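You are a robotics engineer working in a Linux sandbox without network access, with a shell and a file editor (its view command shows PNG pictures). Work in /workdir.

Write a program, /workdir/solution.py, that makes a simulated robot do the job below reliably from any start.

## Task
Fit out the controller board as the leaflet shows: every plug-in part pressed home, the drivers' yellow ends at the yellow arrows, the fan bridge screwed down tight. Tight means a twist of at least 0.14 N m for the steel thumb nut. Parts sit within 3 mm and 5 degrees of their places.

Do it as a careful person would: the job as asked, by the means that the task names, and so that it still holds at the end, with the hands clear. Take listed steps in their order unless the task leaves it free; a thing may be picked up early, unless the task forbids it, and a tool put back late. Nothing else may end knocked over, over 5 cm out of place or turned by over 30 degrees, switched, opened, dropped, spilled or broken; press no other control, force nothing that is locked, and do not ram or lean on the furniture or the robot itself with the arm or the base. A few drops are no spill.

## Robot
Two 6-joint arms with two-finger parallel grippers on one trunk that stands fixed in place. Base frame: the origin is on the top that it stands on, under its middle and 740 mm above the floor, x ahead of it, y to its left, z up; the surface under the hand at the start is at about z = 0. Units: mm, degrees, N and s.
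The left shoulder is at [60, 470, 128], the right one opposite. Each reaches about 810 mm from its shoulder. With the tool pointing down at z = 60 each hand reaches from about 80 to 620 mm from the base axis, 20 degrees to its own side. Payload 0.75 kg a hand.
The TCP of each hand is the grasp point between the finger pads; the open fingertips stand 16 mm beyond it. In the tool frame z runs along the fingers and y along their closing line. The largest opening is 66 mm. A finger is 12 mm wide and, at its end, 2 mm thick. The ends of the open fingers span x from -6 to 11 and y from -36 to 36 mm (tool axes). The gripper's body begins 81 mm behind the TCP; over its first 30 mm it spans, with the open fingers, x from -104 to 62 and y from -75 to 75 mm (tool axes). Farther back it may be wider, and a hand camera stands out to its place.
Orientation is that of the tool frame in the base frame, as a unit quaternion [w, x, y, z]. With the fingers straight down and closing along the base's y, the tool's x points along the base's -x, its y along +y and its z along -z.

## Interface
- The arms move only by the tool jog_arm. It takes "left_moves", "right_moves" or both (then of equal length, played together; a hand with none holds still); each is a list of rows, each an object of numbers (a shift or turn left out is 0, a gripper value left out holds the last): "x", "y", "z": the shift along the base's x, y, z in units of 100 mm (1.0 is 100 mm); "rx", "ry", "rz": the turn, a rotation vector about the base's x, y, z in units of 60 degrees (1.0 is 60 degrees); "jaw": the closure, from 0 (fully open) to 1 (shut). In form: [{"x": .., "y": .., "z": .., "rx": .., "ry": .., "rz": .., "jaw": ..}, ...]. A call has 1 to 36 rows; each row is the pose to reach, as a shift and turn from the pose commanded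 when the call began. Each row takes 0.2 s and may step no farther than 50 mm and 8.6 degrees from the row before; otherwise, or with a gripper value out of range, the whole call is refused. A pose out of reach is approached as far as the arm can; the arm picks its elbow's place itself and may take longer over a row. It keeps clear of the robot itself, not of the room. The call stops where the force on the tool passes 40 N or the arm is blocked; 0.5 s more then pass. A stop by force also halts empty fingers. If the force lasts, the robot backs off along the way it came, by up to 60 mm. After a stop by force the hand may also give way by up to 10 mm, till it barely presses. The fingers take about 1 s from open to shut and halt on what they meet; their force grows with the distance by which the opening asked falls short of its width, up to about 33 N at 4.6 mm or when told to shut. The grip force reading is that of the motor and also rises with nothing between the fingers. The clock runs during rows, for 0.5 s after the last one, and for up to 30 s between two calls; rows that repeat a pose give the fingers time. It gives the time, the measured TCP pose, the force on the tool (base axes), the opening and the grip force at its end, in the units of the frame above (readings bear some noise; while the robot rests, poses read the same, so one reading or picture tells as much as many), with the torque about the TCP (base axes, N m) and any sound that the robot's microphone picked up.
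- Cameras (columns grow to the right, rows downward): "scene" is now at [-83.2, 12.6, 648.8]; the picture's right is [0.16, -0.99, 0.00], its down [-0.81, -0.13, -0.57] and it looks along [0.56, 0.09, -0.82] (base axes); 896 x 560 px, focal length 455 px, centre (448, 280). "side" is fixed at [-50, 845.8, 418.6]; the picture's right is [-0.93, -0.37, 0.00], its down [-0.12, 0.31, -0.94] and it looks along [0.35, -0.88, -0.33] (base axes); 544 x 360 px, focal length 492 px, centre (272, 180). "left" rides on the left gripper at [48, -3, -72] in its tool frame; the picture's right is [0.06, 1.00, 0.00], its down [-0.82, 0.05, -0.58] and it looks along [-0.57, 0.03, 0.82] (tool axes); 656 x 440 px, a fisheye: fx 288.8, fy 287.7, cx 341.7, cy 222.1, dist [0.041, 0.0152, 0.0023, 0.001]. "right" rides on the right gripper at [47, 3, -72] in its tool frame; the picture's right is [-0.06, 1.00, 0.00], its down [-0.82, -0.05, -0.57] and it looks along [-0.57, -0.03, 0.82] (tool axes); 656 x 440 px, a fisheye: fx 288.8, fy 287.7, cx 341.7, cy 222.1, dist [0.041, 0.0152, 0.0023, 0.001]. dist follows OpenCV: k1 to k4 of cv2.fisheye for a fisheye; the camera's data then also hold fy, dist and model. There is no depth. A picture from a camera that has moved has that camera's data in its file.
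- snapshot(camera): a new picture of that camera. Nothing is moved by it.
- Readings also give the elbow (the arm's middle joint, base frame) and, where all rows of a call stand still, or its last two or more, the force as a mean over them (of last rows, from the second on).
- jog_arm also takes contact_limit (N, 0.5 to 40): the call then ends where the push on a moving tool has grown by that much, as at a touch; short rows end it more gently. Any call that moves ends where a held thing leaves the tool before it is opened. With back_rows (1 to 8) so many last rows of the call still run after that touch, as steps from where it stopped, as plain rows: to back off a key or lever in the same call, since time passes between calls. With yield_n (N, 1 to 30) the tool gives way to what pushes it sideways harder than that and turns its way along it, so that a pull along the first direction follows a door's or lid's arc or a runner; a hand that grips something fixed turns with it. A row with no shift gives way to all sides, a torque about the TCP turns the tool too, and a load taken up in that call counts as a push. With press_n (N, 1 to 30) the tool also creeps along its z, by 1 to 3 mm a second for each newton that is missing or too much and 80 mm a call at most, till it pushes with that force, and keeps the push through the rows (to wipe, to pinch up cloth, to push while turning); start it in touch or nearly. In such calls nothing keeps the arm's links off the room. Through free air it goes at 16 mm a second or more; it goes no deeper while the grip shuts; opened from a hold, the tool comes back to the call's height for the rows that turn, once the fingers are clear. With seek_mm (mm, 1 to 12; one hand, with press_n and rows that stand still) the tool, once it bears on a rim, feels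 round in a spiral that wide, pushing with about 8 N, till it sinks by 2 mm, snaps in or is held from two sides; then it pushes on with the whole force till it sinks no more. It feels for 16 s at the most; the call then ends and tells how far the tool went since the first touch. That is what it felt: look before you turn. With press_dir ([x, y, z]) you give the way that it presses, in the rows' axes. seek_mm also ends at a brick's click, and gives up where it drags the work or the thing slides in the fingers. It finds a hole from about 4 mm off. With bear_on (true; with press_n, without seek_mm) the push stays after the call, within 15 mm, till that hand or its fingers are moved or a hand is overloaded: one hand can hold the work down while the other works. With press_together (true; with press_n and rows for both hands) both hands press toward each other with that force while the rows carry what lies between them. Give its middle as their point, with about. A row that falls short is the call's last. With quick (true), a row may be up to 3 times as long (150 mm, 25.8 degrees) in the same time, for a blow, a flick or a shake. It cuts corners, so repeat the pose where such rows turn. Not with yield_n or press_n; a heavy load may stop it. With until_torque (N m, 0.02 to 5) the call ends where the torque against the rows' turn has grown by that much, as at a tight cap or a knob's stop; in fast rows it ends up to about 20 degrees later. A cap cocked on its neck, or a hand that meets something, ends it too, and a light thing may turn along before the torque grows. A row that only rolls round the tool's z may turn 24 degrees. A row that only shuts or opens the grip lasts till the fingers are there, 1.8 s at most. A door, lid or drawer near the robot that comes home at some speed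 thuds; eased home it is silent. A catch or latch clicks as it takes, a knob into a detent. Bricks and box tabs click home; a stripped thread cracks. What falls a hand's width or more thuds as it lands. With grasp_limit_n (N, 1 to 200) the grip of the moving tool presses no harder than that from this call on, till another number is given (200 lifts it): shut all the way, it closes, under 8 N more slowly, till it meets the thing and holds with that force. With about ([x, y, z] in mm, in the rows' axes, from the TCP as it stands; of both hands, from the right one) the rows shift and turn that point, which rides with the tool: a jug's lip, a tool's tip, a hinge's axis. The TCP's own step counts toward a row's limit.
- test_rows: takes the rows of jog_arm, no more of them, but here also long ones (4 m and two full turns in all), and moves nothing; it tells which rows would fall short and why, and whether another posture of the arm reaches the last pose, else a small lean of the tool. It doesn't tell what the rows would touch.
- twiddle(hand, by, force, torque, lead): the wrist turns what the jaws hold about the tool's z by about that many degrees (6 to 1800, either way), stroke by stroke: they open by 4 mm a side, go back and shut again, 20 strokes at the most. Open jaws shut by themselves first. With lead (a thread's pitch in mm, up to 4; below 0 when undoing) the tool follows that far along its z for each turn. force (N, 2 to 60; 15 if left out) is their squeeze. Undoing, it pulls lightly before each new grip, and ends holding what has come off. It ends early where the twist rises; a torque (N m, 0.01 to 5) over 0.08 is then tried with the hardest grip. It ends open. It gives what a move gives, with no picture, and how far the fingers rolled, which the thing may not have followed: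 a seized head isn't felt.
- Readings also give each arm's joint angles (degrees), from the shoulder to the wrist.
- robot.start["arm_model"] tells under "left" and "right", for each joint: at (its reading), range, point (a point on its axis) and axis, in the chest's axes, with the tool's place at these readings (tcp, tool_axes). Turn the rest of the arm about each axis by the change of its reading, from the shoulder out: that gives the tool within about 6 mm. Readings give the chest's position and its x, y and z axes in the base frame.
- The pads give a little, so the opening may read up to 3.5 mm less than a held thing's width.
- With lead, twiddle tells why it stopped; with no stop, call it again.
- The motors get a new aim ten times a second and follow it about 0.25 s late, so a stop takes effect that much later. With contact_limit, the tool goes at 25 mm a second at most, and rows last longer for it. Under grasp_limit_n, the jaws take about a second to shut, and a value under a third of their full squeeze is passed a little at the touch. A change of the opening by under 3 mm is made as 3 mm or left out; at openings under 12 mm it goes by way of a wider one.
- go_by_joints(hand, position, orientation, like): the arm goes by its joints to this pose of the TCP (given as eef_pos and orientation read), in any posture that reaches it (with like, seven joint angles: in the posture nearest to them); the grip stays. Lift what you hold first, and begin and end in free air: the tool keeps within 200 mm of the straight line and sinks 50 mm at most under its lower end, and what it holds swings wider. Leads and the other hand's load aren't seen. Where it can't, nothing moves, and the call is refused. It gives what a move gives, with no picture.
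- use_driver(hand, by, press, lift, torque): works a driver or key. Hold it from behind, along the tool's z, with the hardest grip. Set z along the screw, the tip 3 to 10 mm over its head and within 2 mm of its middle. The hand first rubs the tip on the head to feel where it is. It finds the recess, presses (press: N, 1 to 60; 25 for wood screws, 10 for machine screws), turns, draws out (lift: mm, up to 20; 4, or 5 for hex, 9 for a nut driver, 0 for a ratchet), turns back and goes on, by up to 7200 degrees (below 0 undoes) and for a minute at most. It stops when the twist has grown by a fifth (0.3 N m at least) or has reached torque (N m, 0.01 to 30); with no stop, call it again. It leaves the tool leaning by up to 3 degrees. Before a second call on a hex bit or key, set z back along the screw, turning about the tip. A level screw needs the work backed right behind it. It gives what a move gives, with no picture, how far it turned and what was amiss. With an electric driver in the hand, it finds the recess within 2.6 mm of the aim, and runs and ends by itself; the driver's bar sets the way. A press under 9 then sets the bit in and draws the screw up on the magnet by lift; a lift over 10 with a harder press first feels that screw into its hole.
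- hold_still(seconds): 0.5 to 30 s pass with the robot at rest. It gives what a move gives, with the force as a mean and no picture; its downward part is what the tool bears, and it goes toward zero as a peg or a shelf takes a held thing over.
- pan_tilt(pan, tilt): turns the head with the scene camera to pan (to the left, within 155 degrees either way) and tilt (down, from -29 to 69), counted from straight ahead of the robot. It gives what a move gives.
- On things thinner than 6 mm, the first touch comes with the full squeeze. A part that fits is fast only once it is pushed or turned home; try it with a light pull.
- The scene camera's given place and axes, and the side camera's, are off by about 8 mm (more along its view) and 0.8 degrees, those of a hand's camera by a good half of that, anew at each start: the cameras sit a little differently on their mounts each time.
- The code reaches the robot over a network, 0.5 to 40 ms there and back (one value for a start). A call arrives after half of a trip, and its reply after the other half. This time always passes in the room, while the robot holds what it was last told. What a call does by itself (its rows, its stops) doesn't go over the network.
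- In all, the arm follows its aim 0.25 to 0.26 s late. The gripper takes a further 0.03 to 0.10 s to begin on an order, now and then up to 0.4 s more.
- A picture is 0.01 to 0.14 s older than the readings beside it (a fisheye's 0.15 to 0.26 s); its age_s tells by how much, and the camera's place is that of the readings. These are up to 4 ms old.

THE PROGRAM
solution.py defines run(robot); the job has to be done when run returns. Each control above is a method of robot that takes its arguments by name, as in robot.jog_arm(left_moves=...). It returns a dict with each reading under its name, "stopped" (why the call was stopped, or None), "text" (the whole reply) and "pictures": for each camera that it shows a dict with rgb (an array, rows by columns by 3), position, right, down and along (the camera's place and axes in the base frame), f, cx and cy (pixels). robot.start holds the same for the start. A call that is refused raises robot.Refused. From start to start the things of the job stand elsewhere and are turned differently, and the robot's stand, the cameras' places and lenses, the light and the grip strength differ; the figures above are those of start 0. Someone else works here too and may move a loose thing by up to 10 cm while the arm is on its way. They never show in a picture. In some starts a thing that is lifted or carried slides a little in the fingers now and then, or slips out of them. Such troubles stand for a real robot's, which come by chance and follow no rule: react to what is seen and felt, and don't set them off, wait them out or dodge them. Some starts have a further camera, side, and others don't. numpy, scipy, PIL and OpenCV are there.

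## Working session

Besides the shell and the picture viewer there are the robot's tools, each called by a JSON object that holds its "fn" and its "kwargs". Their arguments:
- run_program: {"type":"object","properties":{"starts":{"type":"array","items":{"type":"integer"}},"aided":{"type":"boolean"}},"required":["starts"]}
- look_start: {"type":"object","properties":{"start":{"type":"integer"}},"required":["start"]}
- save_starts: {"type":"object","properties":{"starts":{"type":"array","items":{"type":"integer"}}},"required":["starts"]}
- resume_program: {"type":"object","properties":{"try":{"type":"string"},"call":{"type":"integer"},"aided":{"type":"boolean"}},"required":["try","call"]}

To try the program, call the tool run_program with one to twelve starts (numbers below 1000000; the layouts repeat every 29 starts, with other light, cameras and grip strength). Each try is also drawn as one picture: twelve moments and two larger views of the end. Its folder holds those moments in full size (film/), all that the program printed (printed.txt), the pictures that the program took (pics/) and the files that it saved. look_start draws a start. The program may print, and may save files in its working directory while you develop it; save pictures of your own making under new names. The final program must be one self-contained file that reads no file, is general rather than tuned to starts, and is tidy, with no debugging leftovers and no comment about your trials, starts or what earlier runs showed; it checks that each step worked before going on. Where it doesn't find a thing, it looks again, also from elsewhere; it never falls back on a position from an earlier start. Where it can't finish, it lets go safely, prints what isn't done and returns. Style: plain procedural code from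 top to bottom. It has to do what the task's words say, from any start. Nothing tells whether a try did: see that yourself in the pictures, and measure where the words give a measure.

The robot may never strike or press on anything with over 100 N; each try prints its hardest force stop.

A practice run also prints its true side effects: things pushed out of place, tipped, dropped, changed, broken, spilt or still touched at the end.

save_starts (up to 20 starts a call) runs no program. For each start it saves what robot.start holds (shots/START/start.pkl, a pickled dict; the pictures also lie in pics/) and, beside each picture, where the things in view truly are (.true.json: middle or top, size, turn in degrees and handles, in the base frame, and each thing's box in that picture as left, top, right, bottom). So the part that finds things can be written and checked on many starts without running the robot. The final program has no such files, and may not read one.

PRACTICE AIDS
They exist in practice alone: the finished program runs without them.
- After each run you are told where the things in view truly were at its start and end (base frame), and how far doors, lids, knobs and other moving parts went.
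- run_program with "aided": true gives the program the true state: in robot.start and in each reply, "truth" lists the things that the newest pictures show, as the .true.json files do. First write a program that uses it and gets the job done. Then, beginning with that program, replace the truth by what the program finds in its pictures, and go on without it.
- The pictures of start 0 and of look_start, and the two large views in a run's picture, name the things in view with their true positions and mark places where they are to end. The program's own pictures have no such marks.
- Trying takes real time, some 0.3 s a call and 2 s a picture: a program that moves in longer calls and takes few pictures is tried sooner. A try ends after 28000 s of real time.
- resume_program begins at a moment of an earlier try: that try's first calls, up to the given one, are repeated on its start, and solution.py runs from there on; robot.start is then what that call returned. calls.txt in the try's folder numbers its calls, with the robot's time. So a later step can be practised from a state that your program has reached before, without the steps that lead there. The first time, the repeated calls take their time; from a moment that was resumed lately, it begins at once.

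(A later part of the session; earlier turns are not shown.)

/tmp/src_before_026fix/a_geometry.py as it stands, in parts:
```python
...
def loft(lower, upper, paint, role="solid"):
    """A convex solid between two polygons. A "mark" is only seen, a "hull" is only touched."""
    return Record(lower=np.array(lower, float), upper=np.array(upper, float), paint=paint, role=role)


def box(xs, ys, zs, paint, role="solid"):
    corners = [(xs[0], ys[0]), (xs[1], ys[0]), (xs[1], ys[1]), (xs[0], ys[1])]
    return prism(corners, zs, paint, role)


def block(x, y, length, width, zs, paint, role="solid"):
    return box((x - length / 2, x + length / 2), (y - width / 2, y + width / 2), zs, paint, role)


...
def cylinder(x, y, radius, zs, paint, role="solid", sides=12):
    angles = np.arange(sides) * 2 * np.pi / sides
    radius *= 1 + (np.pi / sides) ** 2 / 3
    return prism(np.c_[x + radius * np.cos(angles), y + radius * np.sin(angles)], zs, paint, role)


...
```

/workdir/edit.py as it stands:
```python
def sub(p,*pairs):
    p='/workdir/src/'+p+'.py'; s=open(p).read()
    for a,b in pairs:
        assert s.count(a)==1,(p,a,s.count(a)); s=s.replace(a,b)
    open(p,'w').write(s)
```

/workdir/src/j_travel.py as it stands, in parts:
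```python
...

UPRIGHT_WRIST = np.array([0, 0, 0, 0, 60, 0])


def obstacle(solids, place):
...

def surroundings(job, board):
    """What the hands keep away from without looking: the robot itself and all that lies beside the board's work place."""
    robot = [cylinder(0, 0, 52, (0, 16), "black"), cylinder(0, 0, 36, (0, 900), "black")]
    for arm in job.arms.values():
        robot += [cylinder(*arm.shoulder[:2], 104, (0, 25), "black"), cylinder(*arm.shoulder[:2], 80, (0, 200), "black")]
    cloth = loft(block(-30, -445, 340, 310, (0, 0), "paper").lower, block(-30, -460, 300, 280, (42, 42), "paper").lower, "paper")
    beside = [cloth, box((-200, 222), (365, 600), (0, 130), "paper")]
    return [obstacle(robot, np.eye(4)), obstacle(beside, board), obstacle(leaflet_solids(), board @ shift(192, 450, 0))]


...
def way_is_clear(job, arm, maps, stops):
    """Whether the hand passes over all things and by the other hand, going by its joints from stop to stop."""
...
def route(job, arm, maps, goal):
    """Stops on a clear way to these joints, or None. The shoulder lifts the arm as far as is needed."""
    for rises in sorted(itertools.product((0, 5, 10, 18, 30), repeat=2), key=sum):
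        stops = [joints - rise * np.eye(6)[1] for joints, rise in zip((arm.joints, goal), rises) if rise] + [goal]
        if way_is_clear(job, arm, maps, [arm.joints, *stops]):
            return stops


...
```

```bash
cd /workdir && cp -r src /tmp/src_before_030 && cat edit.py && cat > e60.py <<'EOF'
from edit import sub
sub('j_travel',
('''    robot = [cylinder(0, 0, 52, (0, 16), "black"), cylinder(0, 0, 36, (0, 900), "black")]
    for arm in job.arms.values():
        robot += [cylinder(*arm.shoulder[:2], 104, (0, 25), "black"), cylinder(*arm.shoulder[:2], 80, (0, 200), "black")]
    cloth = loft(block(-30, -445, 340, 310, (0, 0), "paper").lower, block(-30, -460, 300, 280, (42, 42), "paper").lower, "paper")
    beside = [cloth, box((-200, 222), (365, 600), (0, 130), "paper")]
''','''    robot = [cylinder(0, 0, 54, (0, 30), "black"), cylinder(0, 0, 36, (0, 150), "black"), ramp((-150, 30), (-28, 28), (120, 900), 0, 0, 1)]
    for arm in job.arms.values():
        robot += [cylinder(*arm.shoulder[:2], 104, (0, 25), "black"), cylinder(*arm.shoulder[:2], 60, (0, 175), "black")]
    beside = [ramp((-90, 100), (-600, -297), (0, 50), 8), ramp((-180, -60), (-600, -286), (0, 40), 10),
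              box((-200, 222), (365, 600), (0, 35), "paper"), box((-60, 50), (390, 520), (0, 108), "paper")]
'''),
('''def surroundings(''','''def ramp(xs, ys, zs, inset):
    return loft(box(xs, ys, zs, "paper").lower, box(np.add(xs, (inset, -inset)), np.add(ys, (inset, -inset)), zs, "paper").upper, "paper")


def surroundings('''),
('''ramp((-150, 30), (-28, 28), (120, 900), 0, 0, 1)]''','''
             loft(box((-150, 32), (-28, 28), (110, 110), "black").lower, box((-150, -140), (-28, 28), (560, 560), "black").lower, "black")]'''),
('''cylinder(0, 0, 36, (0, 150), "black"), \n''','''cylinder(0, 0, 36, (0, 150), "black"),\n'''),
('''    """Stops on a clear way to these joints, or None. The shoulder lifts the arm as far as is needed."""
    for rises in sorted(itertools.product((0, 5, 10, 18, 30), repeat=2), key=sum):
        stops = [joints - rise * np.eye(6)[1] for joints, rise in zip((arm.joints, goal), rises) if rise] + [goal]
        if way_is_clear(job, arm, maps, [arm.joints, *stops]):
            return stops
''','''    """Stops on a clear way to these joints, or None. The shoulder lifts and turns the arm as far as is needed."""
    ends = arm.joints, goal
    detours = [[detour for detour in DETOURS if way_is_clear(job, arm, maps, [end, end + detour][::order])] for end, order in zip(ends, (1, -1))] \\
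        if not way_is_clear(job, arm, maps, ends) else [DETOURS[:1]] * 2
    for pair in sorted(itertools.product(*detours), key=lambda pair: np.abs(pair).sum())[:60]:
        stops = [end + detour for end, detour in zip(ends, pair) if detour.any()] + [goal]
        if way_is_clear(job, arm, maps, [arm.joints, *stops]):
            return stops
'''),
('''UPRIGHT_WRIST = np.array([0, 0, 0, 0, 60, 0])
''','''UPRIGHT_WRIST = np.array([0, 0, 0, 0, 60, 0])
DETOURS = np.array([(turn, -rise, 0, 0, 0, 0) for turn, rise in ((0, 0), (0, 5), (0, 10), (0, 18), (0, 30), (16, 12), (-16, 12))])
'''))
EOF
python3 e60.py; sed -n 1,60p src/j_travel.py; grep -n "^def " src/a_geometry.py src/c_arm.py | cut -d: -f3 | tr '\n' ' '; grep -n "def box" -A14 src/a_geometry.py;  grep -n "def clearance" -A8 src/a_geometry.py
```

```text
def sub(p,*pairs):
    p='/workdir/src/'+p+'.py'; s=open(p).read()
    for a,b in pairs:
        assert s.count(a)==1,(p,a,s.count(a)); s=s.replace(a,b)
    open(p,'w').write(s)


# ---------------------------------------------------------------- getting from place to place

UPRIGHT_WRIST = np.array([0, 0, 0, 0, 60, 0])
DETOURS = np.array([(turn, -rise, 0, 0, 0, 0) for turn, rise in ((0, 0), (0, 5), (0, 10), (0, 18), (0, 30), (16, 12), (-16, 12))])


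def obstacle(solids, place):
    return Record(kind="obstacle", pose=place, shape=Record(firm=solids, bulk=planes_of(solids)))


def ramp(xs, ys, zs, inset):
    return loft(box(xs, ys, zs, "paper").lower, box(np.add(xs, (inset, -inset)), np.add(ys, (inset, -inset)), zs, "paper").upper, "paper")


def surroundings(job, board):
    """What the hands keep away from without looking: the robot itself and all that lies beside the board's work place."""
    robot = [cylinder(0, 0, 54, (0, 30), "black"), cylinder(0, 0, 36, (0, 150), "black"),
             loft(box((-150, 32), (-28, 28), (110, 110), "black").lower, box((-150, -140), (-28, 28), (560, 560), "black").lower, "black")]
    for arm in job.arms.values():
        robot += [cylinder(*arm.shoulder[:2], 104, (0, 25), "black"), cylinder(*arm.shoulder[:2], 60, (0, 175), "black")]
    beside = [ramp((-90, 100), (-600, -297), (0, 50), 8), ramp((-180, -60), (-600, -286), (0, 40), 10),
              box((-200, 222), (365, 600), (0, 35), "paper"), box((-60, 50), (390, 520), (0, 108), "paper")]
    return [obstacle(robot, np.eye(4)), obstacle(beside, board), obstacle(leaflet_solids(), board @ shift(192, 450, 0))]


def room_maps(job, *without):
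    things = [thing for thing in job.things if not any(thing is other for other in without)]
    return relief([*job.surroundings, *things] + [job.board] * (job.board is not None))


def carried_points(arm):
    return carry(arm.held.in_hand, arm.held.shape.edges.points[::6]) if arm.held else np.zeros((0, 3))


def way_is_clear(job, arm, maps, stops):
    """Whether the hand passes over all things and by the other hand, going by its joints from stop to stop."""
    path = np.concatenate([np.linspace(a, b, int(np.abs((b - a) / [2, 2, 2, 4, 4, 8]).max()) + 2) for a, b in zip(stops, stops[1:])])
    tools = np.array([model_camera(arm, joints)[0] for joints in path]) @ arm.grip
    other = other_arm(job, arm)
    rooms = np.minimum(hand_headroom(maps, tools, arm.gap, carried_points(arm)), bodies_apart(tool_at(other), tools) - 10)
    near = norm(tools[:, :3, 3] - tool_at(other)[:3, 3], axis=1) < 160
    if near.any():
        rooms[near] = np.minimum(rooms[near], hands_apart(tool_at(other), other.gap, tools[near], np.full(near.sum(), arm.gap), 100) - 14)
    leaving = norm(tools[:, :3, 3] - tools[0, :3, 3], axis=1) < 25
    return (rooms > np.where(leaving, min(rooms[0] - 2, 3), 3)).all()


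def route(job, arm, maps, goal):
    """Stops on a clear way to these joints, or None. The shoulder lifts and turns the arm as far as is needed."""
    ends = arm.joints, goal
    detours = [[detour for detour in DETOURS if way_is_clear(job, arm, maps, [end, end + detour][::order])] for end, order in zip(ends, (1, -1))] \
        if not way_is_clear(job, arm, maps, ends) else [DETOURS[:1]] * 2
    for pair in sorted(itertools.product(*detours), key=lambda pair: np.abs(pair).sum())[:60]:
        stops = [end + detour for end, detour in zip(ends, pair) if detour.any()] + [goal]
        if way_is_clear(job, arm, maps, [arm.joints, *stops]):
            return stops


def pose(turn=np.eye(3), place=(0, 0, 0)) def shift(x, y, z) def turn_by(vector) def turn_about(axis, degrees) def turn_vector(turn) def angle_between(a, b) def distance(a, b) def unit(vector) def frame(z, x) def carry(matrix, points) def nudged(matrix, step) def step_between(a, b) def loft(lower, upper, paint, role="solid") def box(xs, ys, zs, paint, role="solid") def block(x, y, length, width, zs, paint, role="solid") def prism(corners, zs, paint, role="solid") def cylinder(x, y, radius, zs, paint, role="solid", sides=12) def solid_faces(solid) def planes_of(solids) def face_samples(face, spacing) def in_batches(function, size, *columns) def clearance(bounds, points) def make_shape(solids, spacing) def cast(bounds, eye, rays) def project(lens, points) def pixel_rays(lens, pixels) def pixels_of(view, points) def sample(image, pixels, outside=0) def blur(image, sigma) def read_tool(reply, hand) def read_camera(picture) def make_arm(start, hand) def chain(arm, joints) def joints_for(arm, tools, like) def wrapped(degrees) def sags(joints) def joint_errors(arm, joints) def true_foot(arm) def true_mount(arm) def model_camera(arm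, joints) def calibrate(arm, rounds) def local_fix(arm, camera) def tool_at(arm, joints=None) def joints_to(arm, tools, like) def joint_room(arm, joints) def fingers_at(tool, gap) 82:def box(xs, ys, zs, paint, role="solid"):
83-    corners = [(xs[0], ys[0]), (xs[1], ys[0]), (xs[1], ys[1]), (xs[0], ys[1])]
84-    return prism(corners, zs, paint, role)
85-
86-
87-def block(x, y, length, width, zs, paint, role="solid"):
88-    return box((x - length / 2, x + length / 2), (y - width / 2, y + width / 2), zs, paint, role)
89-
90-
91-def prism(corners, zs, paint, role="solid"):
92-    return loft([(*c, zs[0]) for c in corners], [(*c, zs[1]) for c in corners], paint, role)
93-
94-
95-def cylinder(x, y, radius, zs, paint, role="solid", sides=12):
96-    angles = np.arange(sides) * 2 * np.pi / sides
151:def clearance(bounds, points):
152-    """About how far each point lies outside the nearest solid; below zero inside."""
153-    if len(points) > 20000:
154-        return in_batches(lambda some: clearance(bounds, some), 20000, points)
155-    planes = bounds.planes
156-    heights = np.asarray(points, np.float32) @ planes[:, :, :3].reshape(-1, 3).T - planes[:, :, 3].ravel()
157-    return heights.reshape(len(points), *planes.shape[:2]).max(2).min(1)
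158-
159-
```

```bash
cd /workdir && wc -l src/*.py && cat full.py && cat build.py && ls runs | tail -20
```

```text
   242 src/a_geometry.py
   162 src/b_models.py
   145 src/c_arm.py
    77 src/d_grid.py
    84 src/e_edges.py
   239 src/f_search.py
   118 src/g_look.py
   139 src/h_move.py
   158 src/i_room.py
    96 src/j_travel.py
   211 src/k_find.py
    51 src/k_survey.py
   166 src/l_plan.py
   283 src/m_act.py
   232 src/n_fit.py
   137 src/o_run.py
  2540 total
import sys; sys.path.insert(0,'/workdir')
from xp import *
import traceback,resource
ORDER=None
LIMIT=3300
def run(robot):
    watchdog(5400)
    job,views=start_job(robot); done=[]
    pickle.dump(dict(views=[slim(v) for v in views],truth=job.robot.truth),open('survey.pkl','wb')); del views
    for i in ORDER or range(14):
        kind,goals=job.tasks[i]
        checkpoint(job,'task %d'%i); log(job,'=== task',i,kind)
        try: ok=do_task(job,kind,goals)
        except Exception: open('log.txt','a').write('EXC '+traceback.format_exc()); ok=False
        log(job,'done',i,kind,ok,'rss',resource.getrusage(resource.RUSAGE_SELF).ru_maxrss//1024); done.append(int(ok))
        if job.reply['t']>LIMIT or (not ok and any(a.held for a in job.arms.values())): break
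    stand_down(job)
    print(''.join(map(str,done)))
import glob,re,sys,ast
text=''.join(open(f).read() for f in sorted(glob.glob('/workdir/src/*.py')))
lines=[l for l in text.split('\n') if not l.rstrip().endswith('# dev')]
text='\n'.join(lines).rstrip()+'\n'
ast.parse(text)
open(sys.argv[1] if len(sys.argv)>1 else '/workdir/solution.py','w').write(text)
print(len(lines),'lines; longest',max(map(len,lines)))
for i,l in enumerate(lines):
    if re.search(r'\b(log|check|probe|checkpoint|sounds|deg|txt|open|pickle)\(',l): print('LEFTOVER',i+1,l)
026_start10
026_start3
026_start4
026_start5
026_start6
026_start7
026_start8
026_start9
027_start13
027_start14
028_start13
028_start14
029_start0
029_start1
029_start2
029_start3
029_start4
029_start6
029_start7
029_start8
```

```bash
cd /workdir && cat src/m_act.py
```

```text
# ---------------------------------------------------------------- looking closely

def known_but(job, thing=None):
    return [job.board] + [other for other in job.things if other is not thing]


def forget(job, thing):
    job.things = [other for other in job.things if other is not thing]


def close_views(job, point, turns=(-100, 0, 100), reach=135, slope=22):
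    """Views of a point from several sides, by the nearer hand."""
    arm, maps, views = job.arms["left" if point[1] > 45 else "right"], room_maps(job), []
    outward = np.degrees(np.arctan2(point[1] - arm.shoulder[1], point[0] - arm.shoulder[0]))
    for turn in turns:
        for further in (0, 40, 95):
            view = look_at(job, arm, maps, point, reach + further, outward + turn, slope)
            if view:
                views.append(view)
                break
    return views


def same_way_round(thing, like):
    """The stick looks alike both ways round, so it keeps the way that it is known to have."""
    if thing.kind == "memory stick":
        thing.pose = min((thing.pose, thing.pose @ HALF_TURN), key=lambda place: angle_between(place, like))
    return thing


def inspect(job, thing, least_trust=0.05):
    """Measures a thing's pose in close views. Returns it, or None if it is not there."""
    centre, known = centre_of(thing), known_but(job, thing)
    views = close_views(job, centre, reach=190 if thing.kind == "bridge" else 135)
    forget(job, thing)
    if len(views) > 1:
        if thing.kind == "bridge":
            found = best_fit([make_thing("bridge", thing.pose), find_bridge(views, known)], views, known, FREE)
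            found.trust = found.met - 0.3
        else:
            patches = [make_patch(view, centre, known) for view in views]
            found = judged(thing.kind, [thing.pose, *likely_poses(thing.kind, patches, centre)], views, known, patches)
        log(job, "inspect", thing.kind, "trust %.2f met %.2f" % (found.trust, found.met), check(job, found), shots=(views, found, known))  # dev
        if found.trust > least_trust:
            job.things.append(same_way_round(found, thing.pose))
            return found
    job.lost_at = centre
    return None


def search_near(job, kind, point):
    """Looks for a part round the point where it was last known to be."""
    views = close_views(job, np.r_[point[:2], 10], (-135, -45, 45, 135), 200, 18)
    found = find_parts(job, views, [kind]) if len(views) > 1 else []
    log(job, "search near", point.round(), [(thing.kind, "%.2f" % thing.trust, check(job, thing)) for thing in found])  # dev
    job.things += found


def in_tool_axes(tool, diagonal):
    axes = np.kron(np.eye(2), tool[:3, :3])
    return axes @ np.diag(diagonal) @ axes.T


def still_holds(arm):
    return arm.gap > 1.5


def gap_fits(arm, width):
    return still_holds(arm) and width - 3.5 < arm.gap < width + 1


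def measure_held(job, arm, own, others):
    """Measures how a part lies between the fingers, from the hand's own view and those of the other hand."""
    held, known, views = arm.held, known_but(job), [own, *others]
    for view in others:
        view.fingers = view.fingers + own.fingers
    guess = own.tool @ held.in_hand
    middle = carry(guess, held.shape.middle)
    patches = [make_patch(view, middle, known) for view in views]
    guesses = [guess, *nearby_poses(held.kind, patches, guess, in_tool_axes(own.tool, [1, 0, 1, 0, 1, 0]))]
    prior = in_tool_axes(own.tool, np.array([3, 0.5, 3, 0.03, 0.4, 0.03]) ** -2)
    found = judged(held.kind, guesses, views, known, patches, prior=prior, anchor=guess)
    if found.met < 0.4 or not gap_fits(arm, held.width):
        turned = judged(held.kind, likely_poses(held.kind, patches, middle), views, known, patches)
        if turned.met > found.met + 0.1:
            found, held.width = same_way_round(turned, guess), arm.gap + 1
    log(job, "held", arm.hand, "met %.2f trust %.2f gap %.1f" % (found.met, found.trust, arm.gap), "moved", deg(step_between(held.in_hand, inverse(own.tool) @ found.pose)), check(job, found, True), shots=(views, found, known))  # dev
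    if found.met < 0.25:
        return False
    refine(found, [own], known, (1.5, 1.2), np.diag(np.repeat([0.25, 0.003], 3) ** -2.0))
    held.in_hand = inverse(own.tool) @ found.pose
    return True


def side_views(job, maps, target):
    """The right hand's views of a part in the left one, from both sides of the line along which the fingers close."""
    right, tool, views = job.arms["right"], tool_at(job.arms["left"]), []
    for angle in (-28, 28):
        sight = tool[:3, :3] @ turn_about(Z, angle) @ turn_about(X, 10) @ Y
        tools = np.array([pose(frame(sight, X) @ turn_about(Z, roll) @ turn_about(X, -15), target - 145 * sight)
                          for roll in range(-60, 75, 15)]) @ right.grip
        joints = joints_to(right, tools, UPRIGHT_WRIST)
        rooms = np.min([joint_room(right, joints), hand_headroom(maps, tools, right.gap), bodies_apart(tool, tools) - 10], 0)
        if any(rooms[index] > 3 and travel(job, right, maps, joints[index]) for index in np.argsort(-rooms)[:3]):
            views.append(look(job, right))
    return views


def show_held(job):
    """Holds the part in the left hand out to the right hand's camera and measures it. Returns whether that worked."""
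    left, right, maps = job.arms["left"], job.arms["right"], room_maps(job)
    turn = turn_about(Z, 75) @ turn_about(Y, 42) @ frame(-Z, Y)
    if not travel(job, left, maps, joints_to(left, pose(turn, (250, 15, 130) - turn @ TIP), UPRIGHT_WRIST)) or not still_holds(left):
        return False
    others = side_views(job, maps, carry(tool_at(left) @ left.held.in_hand, left.held.shape.middle))
    go_home(job, right, maps)
    return bool(others) and measure_held(job, left, look(job, left), others)


def sight_bridge(job, arm):
    """Measures how the bridge lies between the fingers. Returns whether it is there."""
    view = look(job, arm)
    bridge = make_thing("bridge", view.tool @ arm.held.in_hand)
    prior = in_tool_axes(view.tool, np.array([2, 0.3, 1.5, 0.02, 0.25, 0.02]) ** -2)
    met = refine(bridge, [view], known_but(job), (10, 7, 5, 3, 2, 1.5, 1.2), prior)
    log(job, "held bridge met %.2f gap %.1f" % (met, arm.gap), "moved", deg(step_between(arm.held.in_hand, inverse(view.tool) @ bridge.pose)), shots=([view], bridge, known_but(job)))  # dev
    arm.held.in_hand = inverse(view.tool) @ bridge.pose
    return met > 0.2 and still_holds(arm)


# ---------------------------------------------------------------- taking up, laying down and passing on

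def hover(job, arm, maps, tool, way):
    """Travels to a pose that lies off tool along way, as near as is clear of things."""
    for back in (STANDOFF * 0.6, STANDOFF, STANDOFF * 1.5, STANDOFF * 2):
        start = shift(*(back * way)) @ tool
        joints = joints_to(arm, start, UPRIGHT_WRIST)
        if joint_room(arm, joints) > 0 and hand_headroom(maps, start, arm.gap, carried_points(arm)) > 6 and travel(job, arm, maps, joints):
            return True
    log(job, "no way to hover", arm.hand)  # dev
    return False


def withdraw(job, arm, way):
    """Moves the tool straight along way till it is clear of things."""
    tool, maps = tool_at(arm), room_maps(job)
    ends = [shift(*(back * way)) @ tool for back in (30, 45, 60, 80)]
    ends = [end for end in ends if joint_room(arm, joints_to(arm, end, arm.joints)) > -12]
    clear = [end for end in ends if hand_headroom(maps, end, arm.gap, carried_points(arm)) > 5]
    if ends:
        glide(job, arm, (clear + ends[-1:])[0], 8, holds=0)


def reach_for(job, arm, thing, grip, known, spread):
    """Closes in on a thing from a little way off, following it in the hand's pictures, and grips it. Returns whether it holds."""
    prior, anchor = np.diag(np.repeat(spread, 3) ** -2.0), thing.pose
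    for back in (11, 0):
        view = look(job, arm)
        thing.met = refine(thing, [view], known, prior=prior, anchor=anchor)
        log(job, "reach", arm.hand, back, "met %.2f" % thing.met, deg(step_between(anchor, thing.pose)), "fix", deg(arm.fix.step), shots=([view], thing, known))  # dev
        if thing.met < 0.2:
            return False
        tool = thing.pose @ grip.tools @ shift(0, 0, -back)
        if back:
            glide(job, arm, tool, 8, jaw=1 - grip.openings / FULL_GAP)
        else:
            glide(job, arm, tool, 2.5, touching=True)
        settle(job, arm, tool, 0.6, 3)
    log(job, "at grip", tool[:3, :3].T @ tip_miss(arm, tool), "gap", arm.gap, "F", job.reply[arm.hand + "_contact_force"])  # dev
    if norm(tip_miss(arm, tool)) > 3:
        return False
    set_jaws(job, arm, 0)
    log(job, "shut", arm.gap, "of", grip.widths)  # dev
    if not gap_fits(arm, grip.widths):
        set_jaws(job, arm, grip.openings)
        return False
    in_hand = inverse(grip.tools)
    in_hand[[0, 2], 3] = (inverse(tool_at(arm)) @ thing.pose)[[0, 2], 3]
    arm.held = Record(kind=thing.kind, shape=thing.shape, width=grip.widths, in_hand=in_hand)
    return True


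def take_up(job, arm, thing, grip):
    """Lifts a thing with this grip. Returns whether the hand has it."""
    tool = thing.pose @ grip.tools
    set_jaws(job, arm, FULL_GAP)
    if not hover(job, arm, room_maps(job), tool, -tool[:3, 2]):
        return False
    if reach_for(job, arm, thing, grip, known_but(job, thing), (0.6, 0.015)):
        forget(job, thing)
        withdraw(job, arm, Z)
        if still_holds(arm):
            return True
        job.things.append(thing)
    leave(job, arm)
    return False


def leave(job, arm):
    """Draws the empty hand back and opens it."""
    arm.held = None
    withdraw(job, arm, -tool_at(arm)[:3, 2])
    set_jaws(job, arm, FULL_GAP)


def let_go(job, arm, spare=8):
    """Opens the hand. What it held is noted where it is left."""
    thing = make_thing(arm.held.kind, tool_at(arm) @ arm.held.in_hand)
    set_jaws(job, arm, opening_for(max(arm.held.width, arm.gap), spare))
    job.things.append(thing)
    leave(job, arm)
    return thing


def lay_down(job, arm):
    """Lays what a hand holds on a free spot of the mat."""
    maps = room_maps(job)
    for place in resting_places(job, arm, maps):
        tool = place @ inverse(arm.held.in_hand)
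        if still_holds(arm) and hover(job, arm, maps, tool, Z):
            look(job, arm)
            glide(job, arm, shift(0, 0, 6) @ tool, 8)
            glide(job, arm, tool, 2, touching=True)
            log(job, "lay down", place[:3, 3], "up", place[2, :3], "slant %.0f" % slants(tool), tip_miss(arm, tool))  # dev
            job.free_spots.append(centre_of(let_go(job, arm)))
            return
    log(job, "nowhere to lay down")  # dev


def put_away(job, arm):
    """Lays down what a hand holds. If that has slipped out, it has to be looked for below the hand."""
    if still_holds(arm):
        lay_down(job, arm)
    if arm.held and not still_holds(arm):
        job.lost_at = carry(tool_at(arm), TIP)
        log(job, "SLIPPED OUT", job.lost_at)  # dev
        leave(job, arm)


def meet(job, maps, finals):
    """Brings the hands to where the left one can take the part from the right one. Returns its grip, or None."""
    left, right = job.arms["left"], job.arms["right"]
    giver = inverse(right.held.in_hand)
    takers = takers_for(giver, right.held.width, distinct(finals, 300))
    for index in range(min(len(takers.worths), 8)):
        grip = select(takers, index)
        for place in meeting_places(job, maps, giver, grip.tools):
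            if still_holds(right) and travel(job, right, maps, joints_to(right, place @ giver, UPRIGHT_WRIST)):
                stations = [joints_to(left, place @ grip.tools @ shift(0, 0, -back), UPRIGHT_WRIST) for back in (STANDOFF, 80, 120)]
                log(job, "meeting", place[:3, 3], "slants", slants(tool_at(right)).round(), slants(place @ grip.tools).round(), "worth %.2f hold %.2f" % (grip.worths, grip.holds))  # dev
                if any(joint_room(left, joints) > 0 and travel(job, left, maps, joints) for joints in stations):
                    return select(takers, [index])
                log(job, "taker has no way")  # dev


def hand_over(job, finals):
    """Passes the part in the right hand to the left one. Returns whether the left one has it."""
    left, right, maps = job.arms["left"], job.arms["right"], room_maps(job)
    set_jaws(job, left, 40)
    for _ in range(3):
        grips = meet(job, maps, finals)
        if grips is None or not still_holds(right) or not measure_held(job, right, look(job, right), [look(job, left)]):
            break
        part = make_thing(right.held.kind, tool_at(right) @ right.held.in_hand)
        if len(takers_for(inverse(right.held.in_hand), right.held.width, grips).worths) \
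                and norm(np.cross(tip_miss(left, part.pose @ grips.tools[0]), (part.pose @ grips.tools[0])[:3, 2])) < 12:
            grip = select(grips, 0)
            grip.openings = opening_for(grip.widths, 6)
            if not reach_for(job, left, part, grip, known_but(job) + fingers_at(tool_at(right), right.gap), (0.8, 0.012)):
                leave(job, left)
                break
            set_jaws(job, right, opening_for(right.held.width, 8))
            right.held = None
            glide(job, right, tool_at(right) @ shift(0, 0, -STANDOFF), 8, holds=0)
            go_home(job, right, maps)
            set_jaws(job, right, FULL_GAP)
            return True
        go_home(job, left, maps)
    go_home(job, left, maps)
    set_jaws(job, left, FULL_GAP)
    return False
```

```bash
cd /workdir && cat src/n_fit.py src/o_run.py
```

```text
# ---------------------------------------------------------------- putting parts home

JOINT_STIFFNESS = np.array([65, 400, 340, 15, 55, 15])
SEAT_HEIGHT = POST_TOP + 6
THREAD_PITCH, STROKE, TIGHT_TWIST = 0.8, 275, 0.22


def push(job, arm, tool, force, rows=8):
    """Takes the tool to a pose, aiming each joint on by what it takes to press straight down with this force there."""
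    first, goal = arm.joints, joints_to(arm, tool, arm.joints)
    at, points, axes = chain(arm, goal)
    torques = np.cross(axes, carry(at, TIP) - points) @ (-force * Z) / 1000
    sides = np.sign(torques) * (np.abs(torques) > 0.2)
    aim = goal + arm.leads[:, 0] + sides * arm.leads[:, 1] + np.degrees(torques / JOINT_STIFFNESS)
    start = first + arm.leads[:, 0]
    return play(job, arm, [chain(arm, start + (aim - start) * min(1, k / rows))[0] for k in range(1, rows + 4)])


def ease_off(job, arm):
    play(job, arm, [resting_command(arm)])


def handiest(job, tools, gap):
    """The index of the tool pose that the left hand has most room for, among things and in its joints."""
    arm = job.arms["left"]
    return np.argmax(np.minimum(reach_room(arm, tools), 40) + 3 * side_room(room_maps(job), carry_each(tools, finger_points(gap))))


def line_up(job, arm, goal, heights):
    """Brings the held part down to each height over its goal in turn, by the hand's pictures. Returns whether it is still held."""
    for height in heights:
        if arm.held.kind == "bridge":
            sight_bridge(job, arm)
        else:
            view = look(job, arm)
            probe(job, arm, view)  # dev
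        if not still_holds(arm):
            return False
        tool = shift(0, 0, height) @ goal @ inverse(arm.held.in_hand)
        if distance(tool, tool_at(arm)) > 2:
            glide(job, arm, tool, 8 if distance(tool, tool_at(arm)) > 8 else 1.5)
        settle(job, arm, tool, 0.35 if height == heights[-1] else 0.8, 4)
        log(job, "lined", height, tip_miss(arm, tool), "%.1f deg" % angle_between(tool_at(arm), tool), "fix", deg(arm.fix.step))  # dev
    return True


def part_miss(arm, goal):
    return (tool_at(arm) @ arm.held.in_hand)[:3, 3] - goal[:3, 3]


def lower(job, arm, goal, height):
    """Lowers the held part toward a height over its goal; the arm gives way if it lands sooner. Returns the height reached."""
    glide(job, arm, shift(0, 0, height) @ goal @ inverse(arm.held.in_hand), 1.2, touching=True)
    log(job, "lowered to %.1f" % height, part_miss(arm, goal), "F", job.reply["left_contact_force"], sounds(job))  # dev
    return part_miss(arm, goal)[2]


def enter(job, arm, goal, rim, width):
    """Lowers the held part past the height at which it could land on a rim, feeling round if it does. Returns whether it is past."""
    if lower(job, arm, goal, rim - 4) > rim - 2:
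        play(job, arm, [arm.command] * 10, press_n=10, seek_mm=width, press_dir=[0, 0, -1])
        log(job, "sought", part_miss(arm, goal))  # dev
        view = look(job, arm)
        probe(job, arm, view)  # dev
        log(job, "looked", part_miss(arm, goal))  # dev
    miss = part_miss(arm, goal)
    return still_holds(arm) and miss[2] < rim - 1.5 and norm(miss[:2]) < 3


def plug_in(job, arm, goal, attempt):
    """Pushes the held part into its socket. Returns whether it is in."""
    pins = -arm.held.shape.corners[:, 2].min()
    if not line_up(job, arm, goal, (pins + 4, pins + 1.2)):
        return False
    checkpoint(job, "lined " + arm.held.kind, goal=goal)  # dev
    if not enter(job, arm, goal, pins, 3):
        return False
    entered = part_miss(arm, goal)
    for force in (8, 17, 26):
        push(job, arm, shift(*(0.5 * part_miss(arm, goal) * [1, 1, 0])) @ goal @ inverse(arm.held.in_hand), force)
        log(job, "push", force, part_miss(arm, goal), "F", job.reply["left_contact_force"], "gap", arm.gap, sounds(job))  # dev
        if force > 10 and part_miss(arm, goal)[2] < 0.8:
            break
    ease_off(job, arm)
    view = look(job, arm)
    probe(job, arm, view)  # dev
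    log(job, "pushed", part_miss(arm, goal))  # dev
    return part_miss(arm, goal)[2] < 1.8 or (attempt > 0 and entered[2] < pins - 2.5)


def set_on_studs(job, arm, goal, attempt):
    """Lowers the held bridge over its studs. Returns whether it lies on the posts."""
    studs = STUD_TOP - POST_TOP
    if not line_up(job, arm, goal, (studs + 5, studs + 2, studs + 1.5)):
        return False
    checkpoint(job, "lined bridge", goal=goal)  # dev
    return enter(job, arm, goal, studs, 2) and sight_bridge(job, arm) \
        and lower(job, arm, goal, studs - 8) < studs - 6 and lower(job, arm, goal, -1) < 2


def set_on_stud(job, arm, goal, attempt):
    """Slides the held nut over its stud down to the thread. Returns whether it is there."""
    stud = STUD_TOP - SEAT_HEIGHT
    if not line_up(job, arm, goal, (stud + 4, stud + 1.2)):
        return False
    checkpoint(job, "lined nut", goal=goal)  # dev
    return enter(job, arm, goal, stud, 3) and lower(job, arm, goal, 3.5) < stud - 4.5


def lift_out(job, arm, goal):
    """Draws the held part straight up from its place. Returns whether it came."""
    height = {"bridge": STUD_TOP - POST_TOP, "nut": STUD_TOP - SEAT_HEIGHT}.get(arm.held.kind, 8) + 4
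    glide(job, arm, shift(0, 0, height - part_miss(arm, goal)[2]) @ tool_at(arm), 2, touching=True)
    log(job, "lifted out", part_miss(arm, goal), "F", job.reply["left_contact_force"], "gap", arm.gap)  # dev
    return part_miss(arm, goal)[2] > height - 6


def spin(job, arm, axis):
    """One stroke that turns the tool clockwise about an upright axis, bearing down a little. It ends where the twist rises."""
    first, path = tool_at(arm), [arm.joints]
    for angle in np.linspace(0, STROKE, 35)[1:]:
        screw = pose(turn_about(-Z, angle), -Z * (THREAD_PITCH * angle / 360 + min(1, angle / 45)))
        path.append(joints_to(arm, shift(*axis) @ screw @ shift(*-axis) @ first, path[-1]))
    return drive(job, arm, path[1:], holds=0, until_torque=0.1)


def tighten(job, seat):
    """Turns the nut on a stud down, stroke by stroke, and then tight. Returns whether it took the full twist down there."""
    arm, turned, seated, tight = job.arms["left"], 0, False, False
    tool = pose(frame(-Z, X), seat[:3, 3] + (6.5 + TIP[2]) * Z)
    tool = tool @ pose(turn_about(Z, joints_to(arm, tool, UPRIGHT_WRIST)[5] - STROKE / 2))
    set_jaws(job, arm, 29)
    if not hover(job, arm, room_maps(job), tool, Z):
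        return False
    for height in (16, 0):
        look(job, arm)
        glide(job, arm, shift(0, 0, height) @ tool, 6)
    look(job, arm)
    for _ in range(16):
        settle(job, arm, tool, 0.5, 3)
        set_jaws(job, arm, 0)
        if not 15 < arm.gap < 21:
            break
        if seated:
            reply = take_reply(job, job.robot.twiddle(hand="left", by=60, force=30, lead=THREAD_PITCH, torque=TIGHT_TWIST))
            rejoin(job, arm)
            seated, tight = False, "torque" in (reply["stopped"] or "")
            log(job, "twiddle", reply["stopped"], tip_miss(arm, tool), check(job, make_thing("nut", seat), True))  # dev
        else:
            first = arm.joints[5]
            seated = bool(spin(job, arm, seat[:3, 3])["stopped"])
            turned += first - arm.joints[5]
            log(job, "stroke %.0f" % turned, seated, carry(tool_at(arm), Z * TIP[2]) - seat[:3, 3], "gap", arm.gap, "q", arm.joints.round())  # dev
        if tight:
            break
        set_jaws(job, arm, 28)
        swing(job, arm, joints_to(arm, tool, arm.joints))
    set_jaws(job, arm, 29)
    leave(job, arm)
    return tight


def goal_for_held(job, goals):
    """The goal that the left hand can best bring its part to as it holds it, or None if it needs another grip."""
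    arm = job.arms["left"]
    tools = np.array(goals) @ inverse(arm.held.in_hand)
    index = handiest(job, tools, arm.held.width + 4)
    room = side_room(room_maps(job), carry(tools[index], finger_points(arm.held.width)))
    log(job, "goal slant %.0f room %.1f" % (slants(tools[index]), room))  # dev
    if slants(tools[index]) < (12 if arm.held.kind == "nut" else 42) and room > -2 and reach_room(arm, tools[index]) > 0:
        return goals[index]


def put_in_place(job, goals):
    """Brings the part in the left hand to its place and leaves it there. Returns whether it did."""
    arm = job.arms["left"]
    fit = {"bridge": set_on_studs, "nut": set_on_stud}.get(arm.held.kind, plug_in)
    for attempt in range(3):
        if not (sight_bridge(job, arm) if arm.held.kind == "bridge" else show_held(job)):
            break
        goal = goal_for_held(job, goals)
        if goal is None or not hover(job, arm, room_maps(job), shift(0, 0, 12) @ goal @ inverse(arm.held.in_hand), Z):
            break
        if fit(job, arm, goal, attempt) or (still_holds(arm) and not lift_out(job, arm, goal)):
            thing = let_go(job, arm, 5)
            thing.pose = goal
            log(job, "left", check(job, thing, True))  # dev
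            return True
        arm.failures.append(goal @ inverse(arm.held.in_hand))
        if not still_holds(arm):
            break
        withdraw(job, arm, Z)
    return False


def press_home(job, thing, goal, force):
    """Presses on the top of a part that stands in its socket, with the fingertips shut. Returns how high over home it felt it."""
    arm, top = job.arms["left"], GRIP_BLOCKS[thing.kind][0][2][1]
    high_side = np.clip(90 * thing.pose[2, :2], -0.3 * np.ptp(thing.shape.corners[:, :2], axis=0), 0.3 * np.ptp(thing.shape.corners[:, :2], axis=0))
    spot = carry(thing.pose, (*high_side, top))
    turns = [turn_about(Z, angle) @ frame(-Z, tool_at(arm)[:3, 0]) for angle in (0, 45, -45, 90, -90, 135, -135, 180)]
    tools = np.array([pose(turn, spot - turn @ TIP) for turn in turns])
    tool = tools[handiest(job, shift(0, 0, 4) @ tools, 0)]
    set_jaws(job, arm, 0)
    height = np.inf
    if hover(job, arm, room_maps(job), tool, Z):
        look(job, arm)
        glide(job, arm, shift(0, 0, 4) @ tool, 8)
        settle(job, arm, shift(0, 0, 4) @ tool, 0.6, 2)
        tool, drift = shift(0, 0, goal[2, 3] + top - spot[2]) @ tool, np.zeros(3)
        for newtons in (4, 0.6 * force, force):
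            push(job, arm, shift(*-drift) @ tool, newtons)
            drift += 0.6 * tip_miss(arm, tool) * [1, 1, 0]
            log(job, "press", newtons, tip_miss(arm, tool), "F", job.reply["left_contact_force"], sounds(job))  # dev
            if tip_miss(arm, tool)[2] < -2.5:
                break
        ease_off(job, arm)
        height = tip_miss(arm, tool)[2]
        look(job, arm)  # dev
        log(job, "eased %.1f" % height, tip_miss(arm, tool), "F", job.reply["left_contact_force"])  # dev
    leave(job, arm)
    return height


def misfit(thing, goals):
    """How far a thing is from the nearest of its goals: sideways and upward in mm, and in degrees."""
    goal = min(goals, key=lambda goal: angle_between(goal, thing.pose))
    offset = carry(thing.pose, (0, 0, 3)) - carry(goal, (0, 0, 3))
    tilt = np.degrees(np.arccos(min(1, thing.pose[:3, 2] @ goal[:3, 2])))
    return norm(offset[:2]), offset[2], tilt if thing.kind == "nut" else angle_between(goal, thing.pose)


# ---------------------------------------------------------------- the job

def task_list(board):
    """The leaflet's steps in order: each part's kind and the poses that it may end in."""
    tasks = [("driver", [board @ shift(x, y, SOCKET_TOP)]) for x, y in DRIVER_SOCKETS]
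    for kind in ("blue fuse", "red fuse", "relay", "memory stick", "green plug", "orange plug", "black plug"):
        goal = board @ shift(*SOCKETS[kind], SOCKET_TOP)
        tasks.append((kind, [goal] if kind == "memory stick" else [goal, goal @ HALF_TURN]))
    bridge = board @ shift(POSTS[0][0], 0, POST_TOP)
    tasks.append(("bridge", [bridge, bridge @ HALF_TURN]))
    return tasks + [("nut", [board @ pose(turn_about(Z, turn), (x, y, SEAT_HEIGHT)) for turn in range(0, 360, 30)]) for x, y in POSTS]


def loose(job, kind):
    """The parts of a kind that are not fitted yet: first those that stand upright and have given no trouble."""
    things = [thing for thing in job.things if thing.kind == kind and not any(thing is other for other in job.fitted)]
    return sorted(things, key=lambda thing: 3 * sum(norm(centre_of(thing) - spot) < 12 for spot in job.troubles)
                  - thing.pose[2, 2] - getattr(thing, "trust", 1))


def look_again(job):
    job.surveys += 1
    turn = 25 * job.surveys % 90 - 40
    take_stock(job, [view for arm in job.arms.values() for view in survey(job, arm, job.board.pose, turn)])


def best_plan(job, thing, goals):
    """How to take a part: straight to its place, by way of the right hand, or first to a free spot. None if there is no way."""
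    maps = room_maps(job, thing)
    finals = fitting_grips(job, maps, thing.kind, goals)
    plan = direct_plan(job, maps, thing, finals)
    if (plan is None or plan.worth < 2) and thing.kind != "bridge":
        plan = max(filter(None, [plan, handover_plan(job, maps, thing, finals)]), key=lambda plan: plan.worth, default=None)
    if plan is None or (plan.worth < 1.1 and not any(norm(centre_of(thing) - spot) < 12 for spot in job.free_spots)):
        plan = moving_plan(job, maps, thing) or plan
    return plan


def fetch(job, kind, goals):
    """One step toward having a part of this kind in the left hand, held so that it can be put home."""
    right = job.arms["right"]
    if right.held:
        if not hand_over(job, fitting_grips(job, room_maps(job), kind, goals)):
            log(job, "handover failed")  # dev
            put_away(job, right)
        return
    if job.lost_at is not None:
        point, job.lost_at = job.lost_at, None
        search_near(job, kind, point)
    if not loose(job, kind):
        look_again(job)
        return
    thing = inspect(job, loose(job, kind)[0])
    if thing is None:
        return
    plan = best_plan(job, thing, goals)
    if plan is None:
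        log(job, "no plan")  # dev
        checkpoint(job, "no plan", thing=thing)  # dev
        job.troubles.append(centre_of(thing))
        return
    log(job, "plan", plan.arm.hand, "aside" * plan.aside, "worth %.2f hold %.2f margin %.1f slant %.0f width %.1f" % (plan.worth, plan.pick.holds, plan.pick.margins, slants(plan.pick.at), plan.pick.widths), "up", thing.pose[2, :3])  # dev
    if not take_up(job, plan.arm, thing, plan.pick):
        log(job, "take failed")  # dev
        job.troubles.append(centre_of(thing))
        plan.arm.failures.append(plan.pick.at)
    elif plan.aside:
        put_away(job, plan.arm)


def is_home(job, thing, goals, force):
    """Presses a part home or turns it tight, as its kind needs, and makes sure of it. Returns it if all is well."""
    if thing.kind == "nut":
        return thing if tighten(job, goals[0]) else None
    felt = 0 if thing.kind == "bridge" else press_home(job, thing, goals[0], force)
    found = inspect(job, thing, 0.01 if abs(felt) < 2 else 0.05)
    if found is None:
        return None
    aside, up, turn = misfit(found, goals)
    log(job, "SEAT", thing.kind, "felt %.1f aside %.1f up %.1f turn %.1f" % (felt, aside, up, turn), check(job, found, True))  # dev
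    return found if aside < 2 and up < 1 and turn < 3 + (force > 30) else None


def do_task(job, kind, goals):
    """Works on one step of the leaflet till it is done. Returns whether it is."""
    left, presses = job.arms["left"], 0
    for _ in range(16):
        placed = [thing for thing in loose(job, kind) if np.all(np.less(misfit(thing, goals), (3, 8, 10)))]
        if left.held:
            presses = 0
            if not put_in_place(job, goals):
                log(job, "put failed")  # dev
                put_away(job, left)
        elif placed and presses < 3:
            thing = is_home(job, placed[0], goals, 28 + 3 * presses)
            presses += 1
            if thing:
                job.fitted.append(thing)
                return True
        else:
            fetch(job, kind, goals)
    return False


def begin(robot):
    return Record(robot=robot, arms={hand: make_arm(robot.start, hand) for hand in ("left", "right")}, reply=robot.start, grid=None,
                  board=None, surroundings=[], things=[], fitted=[], tasks=[], troubles=[], free_spots=[], surveys=0, lost_at=None)


def stand_down(job):
    """Lays down what the hands still hold and takes them clear of the work."""
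    for arm in job.arms.values():
        if arm.held:
            put_away(job, arm)
    for arm in job.arms.values():
        if not go_home(job, arm, room_maps(job)):
            withdraw(job, arm, Z)
            go_home(job, arm, room_maps(job))


def run(robot):
    job = begin(robot)
    try:
        views = first_survey(job)
        job.tasks = task_list(job.board.pose)
        take_stock(job, views)
        del views
        for kind, goals in job.tasks:
            if not do_task(job, kind, goals):
                break
    except robot.Refused as refusal:
        print("A call was refused:", refusal)
    stand_down(job)
    undone = [kind for kind, _ in job.tasks[len(job.fitted):]] if job.tasks else ["all"]
    print("Not done: " + ", ".join(undone) if undone else "The board is fitted out.")
```

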